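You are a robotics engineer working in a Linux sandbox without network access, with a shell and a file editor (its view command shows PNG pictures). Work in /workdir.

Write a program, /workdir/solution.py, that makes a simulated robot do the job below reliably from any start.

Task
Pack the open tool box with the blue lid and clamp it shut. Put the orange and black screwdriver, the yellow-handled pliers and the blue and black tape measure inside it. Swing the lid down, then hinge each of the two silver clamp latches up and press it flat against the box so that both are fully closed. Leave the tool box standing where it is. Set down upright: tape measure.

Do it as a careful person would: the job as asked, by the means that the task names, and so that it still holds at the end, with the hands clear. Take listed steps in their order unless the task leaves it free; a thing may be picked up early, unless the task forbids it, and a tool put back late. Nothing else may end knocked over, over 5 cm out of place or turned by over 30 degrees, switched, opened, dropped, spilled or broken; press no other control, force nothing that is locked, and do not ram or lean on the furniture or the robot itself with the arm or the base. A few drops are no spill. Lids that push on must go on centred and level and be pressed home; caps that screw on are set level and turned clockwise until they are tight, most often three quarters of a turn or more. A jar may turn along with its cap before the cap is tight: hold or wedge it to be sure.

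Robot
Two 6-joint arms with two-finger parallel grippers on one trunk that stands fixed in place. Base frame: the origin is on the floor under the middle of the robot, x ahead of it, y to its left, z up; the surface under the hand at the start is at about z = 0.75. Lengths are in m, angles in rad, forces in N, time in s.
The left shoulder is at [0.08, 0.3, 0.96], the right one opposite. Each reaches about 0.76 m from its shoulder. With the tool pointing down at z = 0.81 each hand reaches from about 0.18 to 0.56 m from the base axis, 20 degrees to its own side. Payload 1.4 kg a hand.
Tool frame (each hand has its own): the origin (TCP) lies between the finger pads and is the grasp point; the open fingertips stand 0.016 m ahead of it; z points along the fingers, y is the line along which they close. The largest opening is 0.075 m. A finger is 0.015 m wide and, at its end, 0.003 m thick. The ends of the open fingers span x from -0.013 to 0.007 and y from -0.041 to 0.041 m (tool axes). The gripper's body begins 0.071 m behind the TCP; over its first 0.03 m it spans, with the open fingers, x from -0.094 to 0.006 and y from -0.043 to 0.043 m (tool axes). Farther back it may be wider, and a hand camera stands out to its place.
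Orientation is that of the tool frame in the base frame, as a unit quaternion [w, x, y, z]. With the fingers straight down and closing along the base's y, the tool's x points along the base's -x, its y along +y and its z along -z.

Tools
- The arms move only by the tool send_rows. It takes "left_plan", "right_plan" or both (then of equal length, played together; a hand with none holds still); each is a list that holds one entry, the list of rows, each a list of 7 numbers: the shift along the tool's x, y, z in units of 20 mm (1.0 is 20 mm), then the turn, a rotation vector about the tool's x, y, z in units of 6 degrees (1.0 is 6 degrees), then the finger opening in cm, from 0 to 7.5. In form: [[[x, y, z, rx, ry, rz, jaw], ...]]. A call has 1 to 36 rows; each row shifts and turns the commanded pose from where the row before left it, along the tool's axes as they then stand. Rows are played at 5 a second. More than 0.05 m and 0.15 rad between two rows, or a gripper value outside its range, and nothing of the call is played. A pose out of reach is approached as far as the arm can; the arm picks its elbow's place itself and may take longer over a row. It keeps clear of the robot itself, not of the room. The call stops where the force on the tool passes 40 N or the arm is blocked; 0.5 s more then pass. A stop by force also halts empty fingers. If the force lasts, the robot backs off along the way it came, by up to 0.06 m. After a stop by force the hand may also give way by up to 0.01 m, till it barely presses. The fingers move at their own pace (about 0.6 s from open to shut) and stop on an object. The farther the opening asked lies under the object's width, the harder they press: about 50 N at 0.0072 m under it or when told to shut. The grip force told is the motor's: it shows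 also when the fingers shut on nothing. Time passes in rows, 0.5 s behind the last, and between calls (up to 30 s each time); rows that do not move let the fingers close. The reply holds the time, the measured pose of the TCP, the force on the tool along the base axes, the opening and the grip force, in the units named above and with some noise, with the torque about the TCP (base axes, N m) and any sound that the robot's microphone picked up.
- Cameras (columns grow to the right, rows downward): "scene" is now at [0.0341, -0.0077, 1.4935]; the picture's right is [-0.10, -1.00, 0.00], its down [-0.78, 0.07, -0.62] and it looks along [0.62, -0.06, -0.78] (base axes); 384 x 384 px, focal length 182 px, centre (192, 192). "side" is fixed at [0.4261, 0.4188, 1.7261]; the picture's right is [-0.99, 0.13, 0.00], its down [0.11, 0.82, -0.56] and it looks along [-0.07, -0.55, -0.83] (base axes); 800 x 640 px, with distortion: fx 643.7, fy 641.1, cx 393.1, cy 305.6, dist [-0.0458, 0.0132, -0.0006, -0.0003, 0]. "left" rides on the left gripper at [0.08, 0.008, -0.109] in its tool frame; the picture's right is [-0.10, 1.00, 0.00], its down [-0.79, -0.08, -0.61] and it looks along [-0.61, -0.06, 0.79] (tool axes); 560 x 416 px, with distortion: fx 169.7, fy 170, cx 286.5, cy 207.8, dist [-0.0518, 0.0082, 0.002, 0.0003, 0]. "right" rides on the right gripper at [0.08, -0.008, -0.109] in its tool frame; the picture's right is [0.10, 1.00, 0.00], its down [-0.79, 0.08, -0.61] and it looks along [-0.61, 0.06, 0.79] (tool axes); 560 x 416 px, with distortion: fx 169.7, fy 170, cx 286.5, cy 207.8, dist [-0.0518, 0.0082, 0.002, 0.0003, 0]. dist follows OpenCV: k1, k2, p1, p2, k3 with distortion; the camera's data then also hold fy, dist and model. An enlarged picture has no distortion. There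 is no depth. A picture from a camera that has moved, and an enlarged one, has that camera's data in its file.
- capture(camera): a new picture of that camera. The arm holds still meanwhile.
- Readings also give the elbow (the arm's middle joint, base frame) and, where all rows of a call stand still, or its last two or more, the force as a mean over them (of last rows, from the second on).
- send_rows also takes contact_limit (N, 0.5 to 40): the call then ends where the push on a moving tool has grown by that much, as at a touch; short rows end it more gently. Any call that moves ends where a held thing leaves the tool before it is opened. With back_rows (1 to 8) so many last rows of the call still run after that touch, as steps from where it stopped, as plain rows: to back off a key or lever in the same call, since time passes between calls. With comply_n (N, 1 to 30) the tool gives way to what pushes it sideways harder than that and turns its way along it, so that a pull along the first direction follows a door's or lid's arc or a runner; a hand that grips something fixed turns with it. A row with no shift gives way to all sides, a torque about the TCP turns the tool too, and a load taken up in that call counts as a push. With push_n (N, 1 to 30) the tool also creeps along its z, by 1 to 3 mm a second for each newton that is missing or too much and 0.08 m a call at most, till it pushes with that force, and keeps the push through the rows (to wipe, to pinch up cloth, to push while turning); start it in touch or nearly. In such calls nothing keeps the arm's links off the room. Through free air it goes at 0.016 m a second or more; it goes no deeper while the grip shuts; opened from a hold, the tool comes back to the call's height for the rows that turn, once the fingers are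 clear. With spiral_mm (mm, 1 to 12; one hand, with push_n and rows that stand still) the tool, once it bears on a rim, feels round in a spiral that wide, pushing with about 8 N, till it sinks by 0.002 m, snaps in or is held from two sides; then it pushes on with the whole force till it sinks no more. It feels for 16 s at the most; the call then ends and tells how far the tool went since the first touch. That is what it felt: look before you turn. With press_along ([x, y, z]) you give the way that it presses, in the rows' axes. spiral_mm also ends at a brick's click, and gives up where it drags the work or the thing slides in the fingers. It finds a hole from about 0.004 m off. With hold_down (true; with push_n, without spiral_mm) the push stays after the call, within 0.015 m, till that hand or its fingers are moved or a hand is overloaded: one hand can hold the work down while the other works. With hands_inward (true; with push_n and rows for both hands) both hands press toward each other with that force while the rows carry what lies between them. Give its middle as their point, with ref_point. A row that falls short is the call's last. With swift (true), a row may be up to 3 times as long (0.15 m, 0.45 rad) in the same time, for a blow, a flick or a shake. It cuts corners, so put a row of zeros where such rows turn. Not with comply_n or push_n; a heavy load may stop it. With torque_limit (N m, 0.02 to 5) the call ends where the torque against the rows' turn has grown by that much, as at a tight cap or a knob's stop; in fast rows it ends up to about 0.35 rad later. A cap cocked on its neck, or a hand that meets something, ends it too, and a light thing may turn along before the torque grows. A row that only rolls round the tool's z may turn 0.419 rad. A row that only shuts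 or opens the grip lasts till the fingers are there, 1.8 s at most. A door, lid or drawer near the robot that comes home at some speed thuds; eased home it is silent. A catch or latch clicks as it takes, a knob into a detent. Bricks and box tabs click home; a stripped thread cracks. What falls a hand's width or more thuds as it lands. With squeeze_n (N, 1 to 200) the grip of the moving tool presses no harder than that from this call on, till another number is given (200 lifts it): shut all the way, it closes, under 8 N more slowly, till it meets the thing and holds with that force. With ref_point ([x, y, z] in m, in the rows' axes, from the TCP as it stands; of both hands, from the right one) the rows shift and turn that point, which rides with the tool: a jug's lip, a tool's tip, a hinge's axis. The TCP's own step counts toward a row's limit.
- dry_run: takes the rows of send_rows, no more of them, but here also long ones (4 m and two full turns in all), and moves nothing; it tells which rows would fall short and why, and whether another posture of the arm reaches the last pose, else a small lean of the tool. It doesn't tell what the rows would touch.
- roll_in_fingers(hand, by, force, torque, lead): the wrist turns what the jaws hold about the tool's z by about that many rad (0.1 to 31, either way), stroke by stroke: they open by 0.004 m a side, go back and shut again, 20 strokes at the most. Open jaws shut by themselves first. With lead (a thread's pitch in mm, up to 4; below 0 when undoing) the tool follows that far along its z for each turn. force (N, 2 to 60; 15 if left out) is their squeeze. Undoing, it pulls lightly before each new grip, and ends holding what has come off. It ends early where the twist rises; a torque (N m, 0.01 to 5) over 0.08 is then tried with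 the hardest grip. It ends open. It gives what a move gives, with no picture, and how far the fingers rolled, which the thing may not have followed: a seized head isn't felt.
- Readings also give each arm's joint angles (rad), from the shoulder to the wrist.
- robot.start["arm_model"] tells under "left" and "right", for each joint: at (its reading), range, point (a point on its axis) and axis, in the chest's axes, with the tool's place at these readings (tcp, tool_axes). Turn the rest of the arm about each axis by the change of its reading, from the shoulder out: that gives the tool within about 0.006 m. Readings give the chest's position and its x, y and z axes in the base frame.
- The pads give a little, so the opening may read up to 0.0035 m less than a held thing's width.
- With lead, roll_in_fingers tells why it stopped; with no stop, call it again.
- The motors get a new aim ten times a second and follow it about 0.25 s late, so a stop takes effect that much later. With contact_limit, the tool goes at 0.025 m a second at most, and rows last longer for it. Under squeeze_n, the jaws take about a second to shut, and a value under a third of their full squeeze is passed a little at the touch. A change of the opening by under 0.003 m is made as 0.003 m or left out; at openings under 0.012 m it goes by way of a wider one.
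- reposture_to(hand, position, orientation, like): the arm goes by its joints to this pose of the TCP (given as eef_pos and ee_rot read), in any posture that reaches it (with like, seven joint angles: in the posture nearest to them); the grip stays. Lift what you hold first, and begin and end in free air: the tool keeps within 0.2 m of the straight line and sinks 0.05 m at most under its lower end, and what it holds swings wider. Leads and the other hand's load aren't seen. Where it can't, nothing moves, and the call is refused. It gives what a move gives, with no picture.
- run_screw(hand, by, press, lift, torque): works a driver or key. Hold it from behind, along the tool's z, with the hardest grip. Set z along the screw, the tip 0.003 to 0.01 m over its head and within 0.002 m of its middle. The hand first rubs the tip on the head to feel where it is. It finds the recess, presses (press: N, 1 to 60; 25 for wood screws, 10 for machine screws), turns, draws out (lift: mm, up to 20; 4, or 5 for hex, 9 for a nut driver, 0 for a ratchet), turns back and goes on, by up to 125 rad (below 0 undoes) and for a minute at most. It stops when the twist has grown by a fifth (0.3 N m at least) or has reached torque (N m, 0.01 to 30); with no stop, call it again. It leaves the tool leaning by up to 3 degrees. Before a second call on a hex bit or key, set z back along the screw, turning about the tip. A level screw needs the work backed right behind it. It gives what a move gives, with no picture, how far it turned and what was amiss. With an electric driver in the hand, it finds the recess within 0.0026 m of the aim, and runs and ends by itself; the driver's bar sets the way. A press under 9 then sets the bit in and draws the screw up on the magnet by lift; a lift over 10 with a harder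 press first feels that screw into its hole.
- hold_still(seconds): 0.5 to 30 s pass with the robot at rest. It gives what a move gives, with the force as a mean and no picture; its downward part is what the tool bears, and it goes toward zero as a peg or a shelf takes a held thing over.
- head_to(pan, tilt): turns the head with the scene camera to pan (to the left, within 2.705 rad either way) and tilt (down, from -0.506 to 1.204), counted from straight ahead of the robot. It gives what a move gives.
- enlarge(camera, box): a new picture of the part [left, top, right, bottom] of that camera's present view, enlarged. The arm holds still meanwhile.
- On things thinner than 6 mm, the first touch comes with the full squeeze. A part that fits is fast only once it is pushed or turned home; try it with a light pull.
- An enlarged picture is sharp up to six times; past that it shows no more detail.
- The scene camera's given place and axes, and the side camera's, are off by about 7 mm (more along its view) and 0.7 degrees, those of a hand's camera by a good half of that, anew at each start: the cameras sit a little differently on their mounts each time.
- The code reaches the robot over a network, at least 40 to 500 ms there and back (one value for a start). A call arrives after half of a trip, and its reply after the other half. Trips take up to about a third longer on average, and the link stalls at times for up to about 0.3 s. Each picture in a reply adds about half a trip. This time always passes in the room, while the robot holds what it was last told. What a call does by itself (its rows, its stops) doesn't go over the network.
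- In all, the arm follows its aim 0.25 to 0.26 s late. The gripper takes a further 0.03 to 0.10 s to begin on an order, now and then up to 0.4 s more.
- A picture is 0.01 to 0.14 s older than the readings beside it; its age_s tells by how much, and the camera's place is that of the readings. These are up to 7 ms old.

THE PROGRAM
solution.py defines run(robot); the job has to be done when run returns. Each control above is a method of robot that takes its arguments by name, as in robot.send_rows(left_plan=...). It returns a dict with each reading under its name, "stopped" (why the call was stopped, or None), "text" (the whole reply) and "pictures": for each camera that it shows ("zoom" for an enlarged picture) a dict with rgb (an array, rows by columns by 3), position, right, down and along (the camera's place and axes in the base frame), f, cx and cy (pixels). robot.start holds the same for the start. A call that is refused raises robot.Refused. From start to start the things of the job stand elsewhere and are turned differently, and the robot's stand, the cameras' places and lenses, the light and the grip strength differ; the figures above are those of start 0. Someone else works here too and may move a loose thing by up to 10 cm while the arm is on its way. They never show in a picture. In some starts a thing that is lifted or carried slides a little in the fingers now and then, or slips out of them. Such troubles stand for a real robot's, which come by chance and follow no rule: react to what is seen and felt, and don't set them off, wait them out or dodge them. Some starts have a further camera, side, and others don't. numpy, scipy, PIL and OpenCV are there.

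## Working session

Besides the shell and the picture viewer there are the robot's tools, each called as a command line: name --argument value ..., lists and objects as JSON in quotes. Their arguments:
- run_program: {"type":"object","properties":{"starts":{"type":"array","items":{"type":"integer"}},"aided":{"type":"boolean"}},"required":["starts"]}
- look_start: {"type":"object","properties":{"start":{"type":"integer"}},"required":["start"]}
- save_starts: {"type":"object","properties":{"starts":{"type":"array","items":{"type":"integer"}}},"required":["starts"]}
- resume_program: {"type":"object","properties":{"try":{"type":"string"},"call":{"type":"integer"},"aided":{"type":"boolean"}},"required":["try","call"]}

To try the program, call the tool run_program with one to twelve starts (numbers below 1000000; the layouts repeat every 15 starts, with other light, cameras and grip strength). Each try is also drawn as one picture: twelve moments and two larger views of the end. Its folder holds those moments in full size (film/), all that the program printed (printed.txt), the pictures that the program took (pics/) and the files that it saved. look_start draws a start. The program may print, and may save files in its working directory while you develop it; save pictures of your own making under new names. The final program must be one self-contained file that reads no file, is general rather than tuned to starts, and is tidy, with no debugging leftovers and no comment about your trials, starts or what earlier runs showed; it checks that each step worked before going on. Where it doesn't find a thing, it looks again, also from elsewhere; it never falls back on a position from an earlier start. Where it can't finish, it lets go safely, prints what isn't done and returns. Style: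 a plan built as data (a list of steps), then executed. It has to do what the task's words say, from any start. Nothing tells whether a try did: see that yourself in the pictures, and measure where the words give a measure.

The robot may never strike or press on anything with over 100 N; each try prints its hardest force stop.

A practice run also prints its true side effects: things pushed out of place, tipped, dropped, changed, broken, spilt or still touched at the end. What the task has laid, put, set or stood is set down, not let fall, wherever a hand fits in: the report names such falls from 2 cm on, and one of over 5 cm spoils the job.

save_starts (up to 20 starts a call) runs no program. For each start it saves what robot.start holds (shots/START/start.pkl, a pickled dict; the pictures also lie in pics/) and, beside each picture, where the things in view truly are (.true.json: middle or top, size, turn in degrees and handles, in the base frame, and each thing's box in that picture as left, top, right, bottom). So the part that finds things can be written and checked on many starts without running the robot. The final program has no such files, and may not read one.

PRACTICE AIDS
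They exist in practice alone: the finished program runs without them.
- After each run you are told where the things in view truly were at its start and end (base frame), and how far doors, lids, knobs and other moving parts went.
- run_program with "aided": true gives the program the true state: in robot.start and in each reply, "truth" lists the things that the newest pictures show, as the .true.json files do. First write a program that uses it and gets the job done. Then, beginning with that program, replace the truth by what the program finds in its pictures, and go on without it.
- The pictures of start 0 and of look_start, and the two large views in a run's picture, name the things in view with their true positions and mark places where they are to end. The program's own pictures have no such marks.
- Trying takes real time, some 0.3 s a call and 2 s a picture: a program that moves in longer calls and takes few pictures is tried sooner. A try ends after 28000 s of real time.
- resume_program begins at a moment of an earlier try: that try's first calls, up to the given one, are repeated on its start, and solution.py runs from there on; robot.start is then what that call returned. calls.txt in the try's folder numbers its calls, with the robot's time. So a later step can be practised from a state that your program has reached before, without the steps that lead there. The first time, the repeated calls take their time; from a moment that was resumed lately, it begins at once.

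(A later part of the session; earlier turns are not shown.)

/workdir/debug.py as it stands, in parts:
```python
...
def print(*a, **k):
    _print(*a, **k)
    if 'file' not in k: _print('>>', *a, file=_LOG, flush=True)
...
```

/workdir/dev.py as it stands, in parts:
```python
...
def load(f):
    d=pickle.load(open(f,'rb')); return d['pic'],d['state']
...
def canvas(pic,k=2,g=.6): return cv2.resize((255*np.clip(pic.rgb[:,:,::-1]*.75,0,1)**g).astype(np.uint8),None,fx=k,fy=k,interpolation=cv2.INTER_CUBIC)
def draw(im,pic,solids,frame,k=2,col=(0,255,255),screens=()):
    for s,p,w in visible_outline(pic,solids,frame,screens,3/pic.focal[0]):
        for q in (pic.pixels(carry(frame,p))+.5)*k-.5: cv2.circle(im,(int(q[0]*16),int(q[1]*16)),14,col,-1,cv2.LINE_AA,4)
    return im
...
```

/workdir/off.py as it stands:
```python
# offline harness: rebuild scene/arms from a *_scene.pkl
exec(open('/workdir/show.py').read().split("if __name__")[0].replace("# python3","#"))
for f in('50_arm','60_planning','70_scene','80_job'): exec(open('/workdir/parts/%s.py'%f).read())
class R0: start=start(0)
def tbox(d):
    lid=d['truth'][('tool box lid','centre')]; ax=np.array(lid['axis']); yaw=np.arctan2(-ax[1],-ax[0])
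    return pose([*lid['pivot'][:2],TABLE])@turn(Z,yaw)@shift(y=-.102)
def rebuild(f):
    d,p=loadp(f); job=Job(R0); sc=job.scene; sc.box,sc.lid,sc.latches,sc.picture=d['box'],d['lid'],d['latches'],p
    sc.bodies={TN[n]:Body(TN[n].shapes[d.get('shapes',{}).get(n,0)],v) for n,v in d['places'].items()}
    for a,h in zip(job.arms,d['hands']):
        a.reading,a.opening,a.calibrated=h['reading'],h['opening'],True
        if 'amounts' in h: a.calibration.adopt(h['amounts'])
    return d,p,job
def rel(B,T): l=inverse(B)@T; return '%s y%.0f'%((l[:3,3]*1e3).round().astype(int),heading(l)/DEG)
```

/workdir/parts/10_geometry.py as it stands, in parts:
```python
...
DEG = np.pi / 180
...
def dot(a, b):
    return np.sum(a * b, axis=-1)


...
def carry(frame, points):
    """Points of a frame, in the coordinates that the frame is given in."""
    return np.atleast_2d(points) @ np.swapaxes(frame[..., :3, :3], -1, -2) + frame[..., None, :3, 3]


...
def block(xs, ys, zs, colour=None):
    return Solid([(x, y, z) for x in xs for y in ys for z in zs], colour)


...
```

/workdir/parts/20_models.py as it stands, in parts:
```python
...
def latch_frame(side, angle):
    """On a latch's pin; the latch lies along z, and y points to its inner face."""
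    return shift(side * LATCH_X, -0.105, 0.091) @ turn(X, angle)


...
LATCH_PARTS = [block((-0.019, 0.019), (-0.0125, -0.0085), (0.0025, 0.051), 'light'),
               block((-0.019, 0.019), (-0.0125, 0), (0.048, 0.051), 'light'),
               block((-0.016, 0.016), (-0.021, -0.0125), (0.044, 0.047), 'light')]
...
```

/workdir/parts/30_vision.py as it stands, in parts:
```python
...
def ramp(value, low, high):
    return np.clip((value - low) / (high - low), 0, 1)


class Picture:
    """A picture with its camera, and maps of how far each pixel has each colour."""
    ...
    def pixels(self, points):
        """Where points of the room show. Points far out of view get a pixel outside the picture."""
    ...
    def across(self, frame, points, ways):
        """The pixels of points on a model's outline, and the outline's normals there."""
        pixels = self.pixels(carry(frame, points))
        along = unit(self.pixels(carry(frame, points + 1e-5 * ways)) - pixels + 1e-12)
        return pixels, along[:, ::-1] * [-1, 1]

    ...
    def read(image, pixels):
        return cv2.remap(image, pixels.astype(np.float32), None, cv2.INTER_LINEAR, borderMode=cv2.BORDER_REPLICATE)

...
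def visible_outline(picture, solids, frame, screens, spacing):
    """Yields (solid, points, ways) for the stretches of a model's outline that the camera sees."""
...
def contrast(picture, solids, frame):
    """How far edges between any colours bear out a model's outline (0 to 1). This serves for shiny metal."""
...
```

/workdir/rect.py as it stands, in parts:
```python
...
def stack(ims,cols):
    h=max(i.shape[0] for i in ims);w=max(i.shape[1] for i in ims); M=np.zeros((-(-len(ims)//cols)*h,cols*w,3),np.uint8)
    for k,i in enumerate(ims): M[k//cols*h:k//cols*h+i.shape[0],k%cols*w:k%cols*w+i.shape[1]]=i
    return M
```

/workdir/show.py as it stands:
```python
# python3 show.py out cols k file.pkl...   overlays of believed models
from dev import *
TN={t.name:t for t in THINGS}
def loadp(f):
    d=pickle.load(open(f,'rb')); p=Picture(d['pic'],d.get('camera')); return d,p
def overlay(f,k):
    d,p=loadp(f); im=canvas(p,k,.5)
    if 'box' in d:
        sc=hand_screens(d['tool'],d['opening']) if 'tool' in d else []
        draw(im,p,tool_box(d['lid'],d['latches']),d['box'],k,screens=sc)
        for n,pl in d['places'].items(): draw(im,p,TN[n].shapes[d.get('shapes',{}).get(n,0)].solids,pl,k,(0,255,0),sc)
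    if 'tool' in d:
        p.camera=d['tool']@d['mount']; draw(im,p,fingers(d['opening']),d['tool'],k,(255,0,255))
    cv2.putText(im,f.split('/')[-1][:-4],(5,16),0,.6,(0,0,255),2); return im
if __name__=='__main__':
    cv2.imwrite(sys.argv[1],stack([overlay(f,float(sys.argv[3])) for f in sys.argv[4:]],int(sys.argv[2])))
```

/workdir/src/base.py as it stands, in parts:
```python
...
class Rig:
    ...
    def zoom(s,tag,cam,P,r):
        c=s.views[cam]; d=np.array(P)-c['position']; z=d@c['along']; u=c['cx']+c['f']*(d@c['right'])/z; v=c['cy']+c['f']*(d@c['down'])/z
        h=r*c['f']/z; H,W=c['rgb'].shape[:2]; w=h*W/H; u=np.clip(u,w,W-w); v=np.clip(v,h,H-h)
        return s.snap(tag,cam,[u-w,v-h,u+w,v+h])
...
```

```bash
cd /workdir && export OMP_NUM_THREADS=1 OPENBLAS_NUM_THREADS=1; ls runs/025_start21/pics | tail -12; cat > latchset.py <<'E'
exec(open('off.py').read())
import glob,re,os
from PIL import Image
def latchset():
    data=[]
    for f in sorted(glob.glob('runs/022_start*/*latch.pkl')):
        d,p=loadp(f); side=d['side']
        data.append((f[5:-10],p,side,d['truth'][(('left' if side<0 else 'right')+' tool box latch','centre')]['now'],d['box']))
    for r in sorted(glob.glob('runs/02[4-9]_*')+glob.glob('runs/0[3-9]?_*')):
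        z=[(j,json.load(open(j))) for j in sorted(glob.glob(r+'/pics/*zoom.json'))]; z=[(j,m) for j,m in z if m['f']>800]
        sc=[f for f in sorted(glob.glob(r+'/*scene.pkl')) if pickle.load(open(f,'rb'))['lid']==0]
        if len(z)!=2*len(sc): continue
        for i,f in enumerate(sc):
            d=pickle.load(open(f,'rb'))
            if not d['truth']: continue
            for side,(j,m) in zip((-1,1),z[2*i:2*i+2]):
                m['rgb']=np.array(Image.open(j[:-5]+'.png').convert('RGB'))
                data.append((f[5:-10],Picture(m,d['camera']),side,d['truth'][(('left' if side<0 else 'right')+' tool box latch','centre')]['now'],d['box']))
    return data
E
cat > t8.py <<'E'
exec(open('latchset.py').read())
data=latchset(); print(len(data)); A=np.linspace(0,90,37); ims=[]
for n,p,s,t,B in data:
    sc=np.array([contrast(p,LATCH_PARTS,B@latch_frame(s,a*DEG)) for a in A]); i=sc.argmax()
    if abs(A[i]-t)>3 and t<80 or abs(A[i]-t)>8:
        print(n,s,t,A[i],sc[:14].round(2))
        k=2; im=canvas(p,k,.7); draw(im,p,LATCH_PARTS,B@latch_frame(s,t*DEG),k); draw(im,p,LATCH_PARTS,B@latch_frame(s,A[i]*DEG),k,(0,0,255))
        c=(p.pixels(carry(B@latch_frame(s,t*DEG),[0,-.01,.03]))[0]*k).astype(int); ims.append(im[c[1]-140:c[1]+140,c[0]-140:c[0]+140])
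cv2.imwrite('v/a.png',stack(ims[:10],5))
print(sorted(round(t) for n,p,s,t,B in data if 3<t<80))
E
python3 t8.py
```

```text
378_zoom.json
378_zoom.png
380_right.json
380_right.png
382_right.json
382_right.png
397_zoom.json
397_zoom.png
398_zoom.json
398_zoom.png
399_zoom.json
399_zoom.png
164
024_start0/060 -1 21.9 10.0 [0.34 0.28 0.4  0.54 0.65 0.53 0.43 0.43 0.47 0.48 0.52 0.26 0.3  0.35]
024_start0/066 1 16.6 10.0 [0.63 0.53 0.63 0.61 0.69 0.64 0.68 0.64 0.4  0.25 0.4  0.44 0.4  0.36]
024_start2/048 1 90.0 77.5 [0.38 0.4  0.36 0.4  0.57 0.41 0.42 0.23 0.18 0.21 0.22 0.2  0.19 0.16]
024_start2/051 1 90.0 77.5 [0.43 0.4  0.37 0.41 0.57 0.44 0.45 0.26 0.22 0.25 0.27 0.23 0.22 0.19]
024_start2/054 1 90.0 77.5 [0.43 0.4  0.36 0.42 0.58 0.44 0.45 0.25 0.21 0.23 0.24 0.22 0.2  0.18]
024_start6/053 -1 18.0 10.0 [0.26 0.41 0.44 0.39 0.53 0.45 0.38 0.49 0.41 0.31 0.14 0.22 0.24 0.2 ]
025_start21/053 -1 22.3 0.0 [0.62 0.31 0.3  0.47 0.56 0.57 0.53 0.5  0.44 0.59 0.42 0.49 0.28 0.31]
[11, 13, 14, 14, 15, 16, 16, 16, 17, 17, 17, 18, 18, 18, 18, 18, 18, 19, 19, 20, 20, 20, 20, 21, 21, 21, 22, 22, 22, 23, 23, 26, 27, 40]
```

View /workdir/v/a.png

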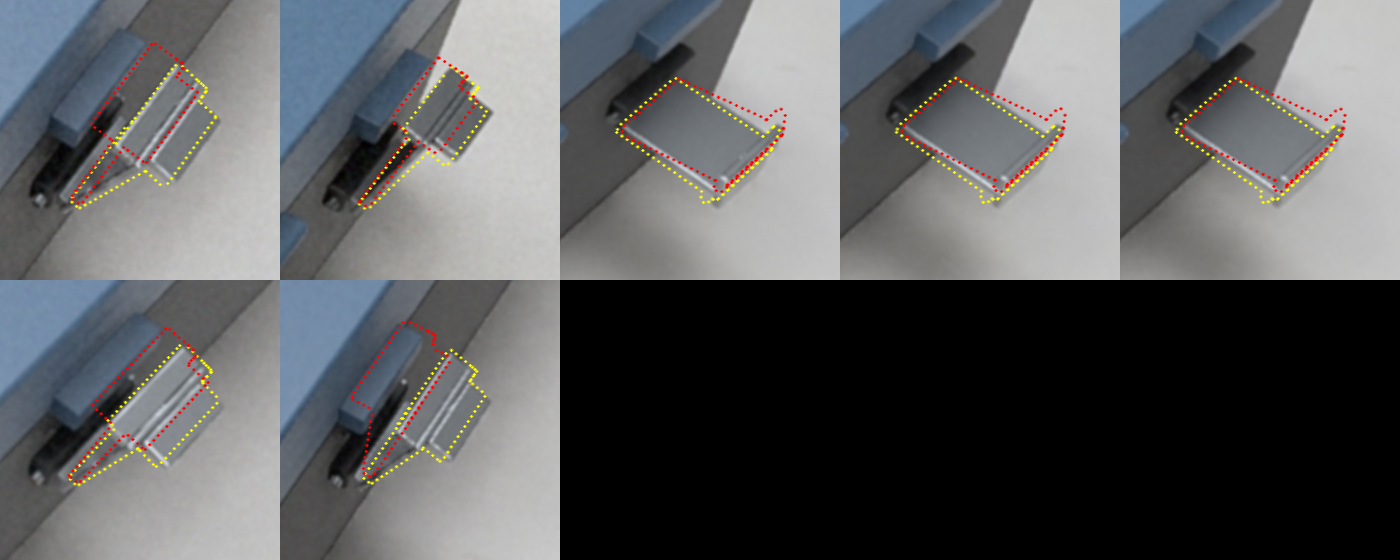

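```bash
cd /workdir && export OMP_NUM_THREADS=1 OPENBLAS_NUM_THREADS=1; cat > t8.py <<'E'
exec(open('latchset.py').read())
data=latchset(); A=np.linspace(0,90,37)
def model(v):
    v=np.array(v)/1e3
    return [block((-v[0], v[0]), (-v[1], -v[2]), (v[3], v[4]), 'light'),block((-v[0], v[0]), (-v[1], v[5]), (v[4]-.003, v[4]), 'light'),block((-v[6], v[6]), (-v[7], -v[1]), (v[8], v[8]+.003), 'light')]
S=np.array([(x,y) for x in range(-3,4) for y in range(-3,4)],float)
def con(p,solids,frame,lo=.05,hi=.35,wb=1,ws=.005,w=1.5):
    px,n=(np.vstack(a) for a in zip(*(p.across(frame,pts,ways) for _,pts,ways in visible_outline(p,solids,frame,(),2/p.focal[0]))))
    P=px+S[:,None]
    o,i=np.log(p.read(p.rgb,P+w*n)+.06),np.log(p.read(p.rgb,P-w*n)+.06)
    e=ramp(np.linalg.norm(o-i,axis=2),lo,hi)
    b=p.read(p.maps['blue'],P-2.5*n)
    return ((e-wb*b).mean(axis=1)-ws*dot(S,S)).max()
def tot(v): 
    m=model(v); return -np.mean([con(p,m,B@latch_frame(s,t*DEG)) for f,p,s,t,B in data if t<80 or hash(f)%2])
v=np.array([19,12.5,8.5,2.5,51,0,16,21,44.]); best=tot(v); print(best)
for st in (1.5,1,.5):
    for i in range(len(v)):
        for sg in (1,-1):
            while True:
                w=v.copy(); w[i]+=sg*st; c=tot(w)
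                if c<best: v,best=w,c
                else: break
    print(v,best)
m=model(v)
for kw in (dict(),dict(wb=0),dict(hi=.2),dict(hi=.2,lo=.03,w=1),dict(ws=.002)):
    bad=[];mg=[]
    for n,p,s,t,B in data:
        sc=np.array([con(p,m,B@latch_frame(s,a*DEG),**kw) for a in A]); i=sc.argmax()
        if abs(A[i]-t)>3 and t<80 or abs(A[i]-t)>8: bad.append((round(t),int(A[i])))
        mg.append(sc[abs(A-t)<=4].max()-sc[abs(A-t)>(7 if t<80 else 12)].max())
    print(kw,bad,np.sort(mg)[:8].round(2))
E
time python3 t8.py
```

```text
-0.8714744885702779
[19.  11.   8.5 -2.  49.5  0.  14.5 22.5 45.5] -0.9270315293082618
[19.  11.   8.5 -2.  48.5  0.  14.5 22.5 45.5] -0.9284028214261049
[19.  11.   8.5 -2.  48.5  0.  14.5 22.5 46. ] -0.9286159139468257
{} [(21, 17), (18, 22), (16, 12)] [0.07 0.07 0.08 0.09 0.09 0.1  0.1  0.12]
{'wb': 0} [(21, 17), (18, 22), (16, 12)] [0.07 0.07 0.08 0.09 0.09 0.1  0.1  0.12]
{'hi': 0.2} [(14, 10), (18, 22)] [0.03 0.05 0.07 0.08 0.08 0.09 0.09 0.1 ]
{'hi': 0.2, 'lo': 0.03, 'w': 1} [] [0.05 0.09 0.1  0.11 0.11 0.12 0.14 0.14]
{'ws': 0.002} [(21, 17), (22, 25), (18, 22), (23, 27), (27, 30), (16, 12)] [0.05 0.06 0.06 0.08 0.08 0.09 0.1  0.1 ]
real	0m55.393s
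user	0m54.784s
sys	0m0.588s
```

```bash
cd /workdir; for r in runs/025*; do echo $r; grep -h "INHAND\|PLAN\|thud" $r/log.txt | sed -E 's/.*PLAN (....)[a-z ]* grip ([0-9]) (.).*/\n \1\2\3/; s/.*INHAND off//; s/.*thud/ THUD/' | sed -E 's/\.//g; s/ +/ /g; s/tilt /t/; s/ vs /\//g; s/yaw /y/' | tr -d '\n' | sed -E 's/ (scre|plie|tape)/\n \1/g'; echo; done; grep -h -B1 -A0 "TEXT heard: thud" runs/025*/log.txt | grep " at " | awk '{print $(NF-3)}' | tr '\n' ' '; for r in runs/025*; do grep "  at " $r/log.txt | tail -3 | head -1 | cut -c12-; done
```

```text
runs/025_start11

 scre0r [-10 -2 -1] t2/2 y-135/-130 [-5 -6 -2] t15/15 y125/129 [-5 -5 -3] t16/16 y124/129
 plie1l
 plie0l [-10 -8 0] t4/5 y160/155
 tape0r [-1 -1 -7] t20/20 y-139/-139 [ 0 -0 -8] t3/2 y-137/-137 [-0 -0 -8] t2/0 y-137/-137 THUD
runs/025_start13

 scre0r [-8 -3 -1] t2/2 y-135/-130 [-5 -7 -2] t21/21 y127/131 [-4 -7 -3] t23/23 y127/131
 plie1l
 plie0l
 plie0l [-0 -4 -3] t5/3 y-158/-157 [ 2 -8 -1] t15/16 y139/140 [ 3 -7 -5] t10/10 y138/139
 tape0l
 tape0l [ 3 -19 -2] t17/17 y-162/-161 [19 -0 -8] t4/2 y136/137 [20 -1 -9] t2/0 y136/137 THUD
runs/025_start14

 scre0r [-5 -4 -1] t3/2 y-135/-126 [-1 -8 -1] t14/13 y141/149 [-2 -8 -1] t16/15 y142/150
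 plie1l [ -1 -17 0] t5/3 y-138/-150 [ 4 -23 -2] t1/0 y74/63 [ 4 -22 -3] t2/1 y76/64
 plie0r [-4 -9 -7] t1/0 y76/77 [-7 -7 -1] t18/19 y129/130 [-5 -9 0] t19/19 y128/130
 tape0l [ 2 0 -10] t16/16 y-138/-137
 tape0l [-3 -0 2] t1/1 y-134/-134 [-4 -1 -1] t2/2 y136/136 [-4 -1 -0] t1/0 y136/136
runs/025_start21

 scre0r [-12 -6 -3] t1/1 y-114/-104 [-12 -8 -1] t15/15 y129/138 [-11 -9 -2] t16/16 y129/138
 plie1r [ 11 -12 -7] t4/3 y-138/-152 [ 8 -16 -1] t4/3 y101/87 [ 9 -15 -3] t2/1 y101/88
 plie0r [ -5 -10 -1] t2/1 y94/87 [ -5 -11 2] t5/3 y144/137 [-5 -9 0] t4/2 y144/137
 tape0r
 tape0r [-3 -1 2] t19/20 y-139/-139 [-2 -1 5] t8/7 y149/148 [-2 -1 5] t3/1 y147/147
runs/025_start5

 scre0r [-12 -3 -6] t4/1 y-133/-128 [-6 -4 -5] t21/23 y124/128 [-6 -4 -5] t22/24 y124/129
 plie1l
 plie0l [-9 -7 -0] t3/4 y150/151 [-7 -7 1] t0/3 y112/113 [-7 -8 1] t3/1 y112/113
 plie0r [-5 -9 -3] t2/1 y113/109 [-3 -8 -2] t20/19 y126/121 [-3 -8 -1] t18/18 y126/122
 tape0r [-1 1 8] t20/20 y-137/-137 [-2 0 7] t4/4 y-135/-135 [-1 0 7] t3/3 y-135/-135
3.8 5.0    at [-180.  -53.  167.] aim-read [11.  3. 23.] [ 0. -6.  1.] F [-7.  1.  2.] box [ 0.59  -0.093] -45 | 3.8 | 90.0 |
   at [-180.  -54.  170.] aim-read [ 5.  4. 13.] [ 1. -3.  2.] F [ 1.  0. -1.] box [ 0.604 -0.106] -44 | 5.0 | 90.0 |
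   at [-181.  -54.  165.] aim-read [10.  2. 25.] [ 1. -6.  1.] F [-0. -1.  2.] box [ 0.623 -0.057] -45 | 4.3 | 90.0 |
   at [-177.  -51.  172.] aim-read [ 7. -3. 19.] [-3. -4.  0.] F [ 2. -1. -2.] box [ 0.526 -0.167] -45 | 2.7 | 90.0 |
   at [-181.  -55.  165.] aim-read [12.  8. 29.] [ 1. -7.  2.] F [-2. -0. -1.] box [ 0.622 -0.127] -45 | 3.9 | 90.0 |
```

```bash
cd /workdir && wc -l parts/*.py && cat build.sh sub.py && cat parts/00_head.py parts/10_geometry.py parts/20_models.py
```

```text
    7 parts/00_head.py
  153 parts/10_geometry.py
  160 parts/20_models.py
  216 parts/30_vision.py
  122 parts/40_reach.py
  219 parts/50_arm.py
  243 parts/60_planning.py
  124 parts/70_scene.py
  274 parts/80_job.py
 1518 total
#!/bin/bash
# ./build.sh [debug [extra files]]
cd /workdir; cat parts/*.py > solution.py
if [ "$1" = debug ]; then shift; cat debug.py "$@" >> solution.py; fi
python3 -m py_compile solution.py && wc -l solution.py
def sub(f,a,b):
    f=f if '.' in f else __import__('glob').glob('/workdir/parts/%s_*.py'%f)[0]
    s=open(f).read(); assert s.count(a)==1,(f,a,s.count(a)); open(f,'w').write(s.replace(a,b))
"""Packs a screwdriver, pliers and a tape measure into a tool box, shuts the lid and clamps both latches.

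The head's camera finds the box and the things. Grasps and paths are searched for among those that the
arms can reach with room to spare. The joints are soft and their readings are off, so before each
delicate move the hand's own camera takes its bearings on the box. The job is a list of steps, each
with a check; a step whose check fails is taken up again from a fresh look.
"""
from contextlib import contextmanager, suppress
from dataclasses import dataclass
from functools import partial
from typing import Callable

import cv2
import numpy as np
from scipy.optimize import least_squares
from scipy.spatial import ConvexHull
from scipy.spatial.transform import Rotation

X, Y, Z = np.eye(3)
DEG = np.pi / 180
RANDOM = np.random.default_rng(0)


# ---------------------------------------------------------------------------------------------
# Geometry. A pose is a 4 x 4 matrix; most helpers also take stacks of poses.
# ---------------------------------------------------------------------------------------------

def unit(v):
    return v / np.linalg.norm(v, axis=-1, keepdims=True)


def dot(a, b):
    return np.sum(a * b, axis=-1)


def wrap(angle):
    return (angle + np.pi) % (2 * np.pi) - np.pi


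def pose(position, axes=np.eye(3)):
    position, axes = np.asarray(position, float), np.asarray(axes, float)
    result = np.zeros(np.broadcast_shapes(position.shape[:-1], axes.shape[:-2]) + (4, 4))
    result[..., :3, :3], result[..., :3, 3], result[..., 3, 3] = axes, position, 1
    return result


def shift(x=0.0, y=0.0, z=0.0):
    return pose(np.stack(np.broadcast_arrays(x, y, z), axis=-1))


def rotation(spin):
    spin = np.asarray(spin, float)
    return Rotation.from_rotvec(spin.reshape(-1, 3)).as_matrix().reshape(spin.shape + (3,))


def turn(axis, angle):
    return pose(np.zeros(3), rotation(np.multiply.outer(angle, axis)))


def facing(position, z, x):
    """The pose whose z axis is z and whose x axis comes closest to x."""
    z = unit(z)
    y = unit(np.cross(z, x))
    return pose(position, np.column_stack([np.cross(y, z), y, z]))


def inverse(frame):
    axes = np.swapaxes(frame[..., :3, :3], -1, -2)
    return pose(-(axes @ frame[..., :3, 3:])[..., 0], axes)


def carry(frame, points):
    """Points of a frame, in the coordinates that the frame is given in."""
    return np.atleast_2d(points) @ np.swapaxes(frame[..., :3, :3], -1, -2) + frame[..., None, :3, 3]


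def moved(frame, by):
    return pose(by) @ frame


def difference(start, end):
    """The shift and the rotation vector that lead from one pose to the other."""
    by, axes = end[..., :3, 3] - start[..., :3, 3], end[..., :3, :3] @ np.swapaxes(start[..., :3, :3], -1, -2)
    return by, Rotation.from_matrix(axes.reshape(-1, 3, 3)).as_rotvec().reshape(by.shape)


def nudged(frame, by, spin):
    """The pose shifted, and turned about its own origin."""
    return pose(frame[..., :3, 3] + by, rotation(spin) @ frame[..., :3, :3])


def between(start, end, step, angle):
    """Evenly spaced poses after start up to end, at most a step and an angle apart."""
    by, spin = difference(start, end)
    count = max(1, int(np.ceil(max(np.linalg.norm(by) / step, np.linalg.norm(spin) / angle))))
    share = np.arange(1, count + 1)[:, None] / count
    return nudged(start, share * by, share * spin)


def heading(frame):
    return np.arctan2(frame[..., 1, 0], frame[..., 0, 0])


class Solid:
    """A convex part of one colour. Without a colour it only hides edges."""

    def __init__(self, corners, colour=None):
        hull = ConvexHull(corners)
        self.corners, self.colour, self.planes = hull.points[hull.vertices], colour, hull.equations
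        edges = [(*np.delete(hull.simplices[face], k), face, other)
                 for face, others in enumerate(hull.neighbors) for k, other in enumerate(others)
                 if other > face and self.planes[face, :3] @ self.planes[other, :3] < 0.99999]
        self.edge_ends = hull.points[np.array(edges)[:, :2]]
        self.edge_faces = np.array(edges)[:, 2:]
        self.planes_once = self.planes[np.unique(self.planes.round(6), axis=0, return_index=True)[1]]

    def placed(self, frame):
        return Solid(carry(frame, self.corners), self.colour)

    def outline(self, eye, spacing):
        """Points on the outline as seen from the eye, a given angle apart, with their edges' ways."""
        front = self.planes @ np.append(eye, 1) > 0
        ends = self.edge_ends[front[self.edge_faces[:, 0]] != front[self.edge_faces[:, 1]]]
        rays = unit(ends - eye)
        spans = np.linalg.norm(rays[:, 1] - rays[:, 0], axis=1)
        marks = np.arange(spacing / 2, spans.sum(), spacing)
        edge = np.searchsorted(spans.cumsum(), marks)
        share = (spans.cumsum()[edge] - marks) / spans[edge]
        first, way = ends[edge, 0], ends[edge, 1] - ends[edge, 0]
        outward = np.cross(first - eye, way)
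        side = np.sign(np.sum(outward * (first - self.corners.mean(axis=0)), axis=1, keepdims=True))
        return first + share[:, None] * way, unit(way) * side

    def entry(self, eye, points):
        """Where the rays from the eye through the points enter the solid (1 at the point itself)."""
        height = self.planes_once @ np.append(eye, 1)
        rate = (points - eye) @ self.planes_once[:, :3].T + 1e-12
        crossing = -height / rate
        enter = np.where(rate < 0, crossing, -np.inf).max(axis=1)
        leave = np.where(rate > 0, crossing, np.inf).min(axis=1)
        return np.where((enter < leave) & (leave > 0), enter, np.inf)


def block(xs, ys, zs, colour=None):
    return Solid([(x, y, z) for x in xs for y in ys for z in zs], colour)


def rod(sections, colour=None):
    """A round part along x, from sections (x, y, z, radius)."""
    around = np.linspace(0, 2 * np.pi, 12, endpoint=False)
    return Solid([(x, y + r * np.cos(a), z + r * np.sin(a)) for x, y, z, r in sections for a in around], colour)


def slab(profile, ys, colour=None):
    """A profile of points (x, z) drawn out along y."""
    return Solid([(x, y, z) for x, z in profile for y in ys], colour)


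def arc(x, z, radius, first=0, last=360):
    return [(x + radius * np.cos(a), z + radius * np.sin(a)) for a in np.arange(first, last + 1, 20) * DEG]


# ---------------------------------------------------------------------------------------------
# Shapes. Each thing has its origin on the surface that it rests on, x along it and z up.
# ---------------------------------------------------------------------------------------------

TABLE = 0.75
WIDE = 0.075
FULL_GAPE = 25 * DEG

# The tool box: x along it, y from the latches to the hinge.
BOX_X, BOX_Y, RIM, WALL = 0.2, 0.1, 0.123, 0.004
LID_THICK, LID_OPEN = 0.052, 105 * DEG
LATCH_X, LATCH_WIDTH, LATCH_OPEN, LATCH_RAISED = 0.112, 0.04, 90 * DEG, 15 * DEG
WALLS = ([((-BOX_X, BOX_X), ys, (0, RIM)) for ys in ((-BOX_Y, WALL - BOX_Y), (BOX_Y - WALL, BOX_Y))]
         + [(xs, (-BOX_Y, BOX_Y), (0, RIM)) for xs in ((-BOX_X, WALL - BOX_X), (BOX_X - WALL, BOX_X))])


def lid_frame(angle):
    """On the hinge; the lid lies along -y, and z points out of its top."""
    return shift(0, 0.102, 0.124) @ turn(-X, angle)


def latch_frame(side, angle):
    """On a latch's pin; the latch lies along z, and y points to its inner face."""
    return shift(side * LATCH_X, -0.105, 0.091) @ turn(X, angle)


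BODY = block((-BOX_X, BOX_X), (-BOX_Y, BOX_Y), (0, RIM), 'dark')
LID = block((-BOX_X, BOX_X), (-0.202, -0.002), (0, LID_THICK), 'blue')
LATCH = block((-0.02, 0.02), (-0.011, -0.008), (0.004, 0.05), 'light')
LATCH_PARTS = [block((-0.019, 0.019), (-0.0125, -0.0085), (0.0025, 0.051), 'light'),
               block((-0.019, 0.019), (-0.0125, 0), (0.048, 0.051), 'light'),
               block((-0.016, 0.016), (-0.021, -0.0125), (0.044, 0.047), 'light')]


def tool_box(lid, latches):
    """The box's solids in its own frame; latches maps each side, -1 or 1, to that latch's angle."""
    return [BODY, LID.placed(lid_frame(lid))] + [LATCH.placed(latch_frame(*latch)) for latch in latches.items()]


@dataclass(frozen=True, eq=False)
class Grip:
    """A place on a thing for the fingers, and what holding it there makes of the thing."""
    spot: np.ndarray    # the pose between the fingertips, which close along its y
    seat: np.ndarray    # the same on the thing as it is held
    outcome: int        # which of its shapes the thing has when held
    width: float        # between the closed fingers
    opening: float      # of the fingers, on the way in
    leeway: tuple       # how far the hand may lean sideways, be twisted, and lie off the spot
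    rock: float         # how far the thing may lean sideways as it is set down
    drawback: float = 0.0

    @property
    def loose(self):
        return min(self.width + 0.018, self.opening)


@dataclass(frozen=True, eq=False)
class Shape:
    """One way in which a thing can lie."""
    solids: list
    mark: tuple         # the colour that gives it away, and the middle of that colour
    balls: np.ndarray   # rows of (x, y, z, radius) of balls that cover it
    grips: list         # the first is the one that it is packed by
    upright: bool = False


@dataclass(frozen=True, eq=False)
class Thing:
    name: str
    shapes: list        # the first is the one that it is packed in
    berth: tuple        # the stretches of x and y in the box that are kept for it


@dataclass(frozen=True, eq=False)
class Body:
    """A thing's shape at a pose, or at each of a stack of poses."""
    shape: Shape
    pose: np.ndarray

    def carried(self, frame):
        return Body(self.shape, frame @ self.pose)

    def solids(self):
        return [solid.placed(self.pose) for solid in self.shape.solids]

    def balls(self):
        return carry(self.pose, self.shape.balls[:, :3]), self.shape.balls[:, 3]


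def screwdriver():
    solids = [rod([(x, 0, 0.0155, radius) for x, radius in sections], colour) for colour, sections in (
        ('orange', [(-0.055, 0.007), (-0.051, 0.013), (-0.045, 0.016), (-0.038, 0.0163)]),
        ('dark', [(-0.038, 0.0163), (0.002, 0.0163), (0.027, 0.0128)]),
        ('orange', [(0.027, 0.0125), (0.045, 0.013), (0.051, 0.009)]),
        (None, [(0.051, 0.003), (0.152, 0.003)]))]
    balls = np.array([(x, 0, 0.0155, 0.017) for x in (-0.038, -0.012, 0.014, 0.038)]
                     + [(x, 0, 0.0155, 0.007) for x in (0.065, 0.085, 0.105, 0.125, 0.146)])
    handle = shift(z=0.0155)
    grip = Grip(handle, handle, 0, 0.032, 0.06, (16 * DEG, 30 * DEG, 0.02), 25 * DEG)
    return Shape(solids, ('orange', (0, 0, 0.016)), balls, [grip])


def pliers(gape):
    """Pliers that stand open by an angle. Held by both handles they shut; held by one they may fall open."""
    def half(side, angle):
        return shift(0.044) @ turn(Z, -side * angle / 2) @ shift(-0.044)

    solids, balls, grips = [], [], []
    for side in (-1, 1):
        frame = half(side, gape)
        parts = [rod([(x, side * y, 0.008, radius) for x, y, radius in sections], 'yellow') for sections in (
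            [(-0.088, 0.0215, 0.0045), (-0.084, 0.0217, 0.006), (-0.04, 0.021, 0.0063)],
            [(-0.04, 0.021, 0.0063), (-0.01, 0.0175, 0.0065), (0.013, 0.0135, 0.007)])]
        solids += [part.placed(frame) for part in parts + [block((0.016, 0.085), (-0.011, 0.011), (0.002, 0.013))]]
        cover = np.array([(x, side * 0.019, 0.008, 0.009) for x in (-0.08, -0.06, -0.04, -0.02, 0)]
                         + [(x, -side * 0.003, 0.008, 0.011) for x in (0.03, 0.053, 0.075)])
        balls.append(np.column_stack([carry(frame, cover[:, :3]), cover[:, 3]]))
        handle = shift(-0.015, side * 0.018, 0.008) @ turn(Z, -side * 6.5 * DEG)
        grips.append(Grip(frame @ handle, half(side, FULL_GAPE) @ handle, -1, 0.014, 0.028,
                          (20 * DEG, 10 * DEG, 0.006), 14 * DEG, drawback=0.4))
    x, y, z = carry(half(1, gape), [0.003, 0.0225, 0.008])[0]
    both = Grip(shift(x, 0, z), shift(0.003, 0, z), 0, 0.046, min(2 * y + 0.023, WIDE), (4 * DEG, 8 * DEG, 0.002), 20 * DEG)
    return Shape(solids, ('yellow', (-0.038, 0, 0.008)), np.vstack(balls), [both] + grips)


def tape_measure():
    solids = [slab([(-0.033, 0), (0.035, 0), (0.036, 0.02), *arc(0, 0.033, 0.035, 0, 180)], (-0.0145, 0.0145), 'dark'),
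              slab(arc(0, 0.033, 0.0265), (-0.0155, -0.0145), 'azure'),
              slab(arc(0, 0.033, 0.0265), (0.0145, 0.0155), 'azure'),
              rod([(0.035, 0, 0, 0.0095), (0.039, 0, 0, 0.008)], 'azure').placed(shift(z=0.033) @ turn(Y, -54 * DEG))]
    balls = np.array([(x, 0, z, 0.022) for x in (-0.018, 0.018) for z in (0.016, 0.044)])
    sides = shift(z=0.036)
    grip = Grip(sides, sides, 0, 0.033, WIDE, (20 * DEG, 0, 0.006), 4 * DEG)
    return Shape(solids, ('azure', (0, 0, 0.04)), balls, [grip], upright=True)


THINGS = (Thing('screwdriver', [screwdriver()], ((-0.06, 0.16), (0.03, 0.08))),
          Thing('pliers', [pliers(gape) for gape in np.linspace(0, FULL_GAPE, 7)], ((-0.06, 0.14), (-0.07, 0.0))),
          Thing('tape measure', [tape_measure()], ((-0.19, -0.085), (-0.055, 0.035))))


def fingers(opening):
    """The two fingers in the tool frame: wedges, straight on the camera's side and slanted on the other."""
    sections = [[(x, opening / 2 + y, z) for x in xs for y in (0.0004, thickness)] for z, xs, thickness in (
        (0.016, (0.0048, -0.0053), 0.0032), (0.0046, (0.0033, -0.0169), 0.0056),
        (-0.03, (0.0067, -0.038), 0.0129), (-0.05, (0.008, -0.08), 0.024))]
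    return [Solid(np.vstack(sections[k:k + 2]) * [1, side, 1], colour)
            for side in (-1, 1) for k, colour in enumerate(('dark', 'dark', None))]


def hand_screens(tool, opening):
    """What a hand hides from its own camera, with a little to spare."""
    parts = [Solid([(x, side * (opening / 2 + y), z) for y, z, xs in (
        (-0.003, 0.02, (0.009, -0.008)), (0.006, 0.02, (0.009, -0.008)),
        (-0.003, -0.066, (0.009, -0.09)), (0.034, -0.06, (0.009, -0.09))) for x in xs]) for side in (-1, 1)]
    parts += [block((-0.095, 0.004), (-0.048, 0.048), (-0.105, -0.052)),
              block((-0.076, -0.012), (-0.032, 0.032), (-0.22, -0.1))]
    return [part.placed(tool) for part in parts]
```

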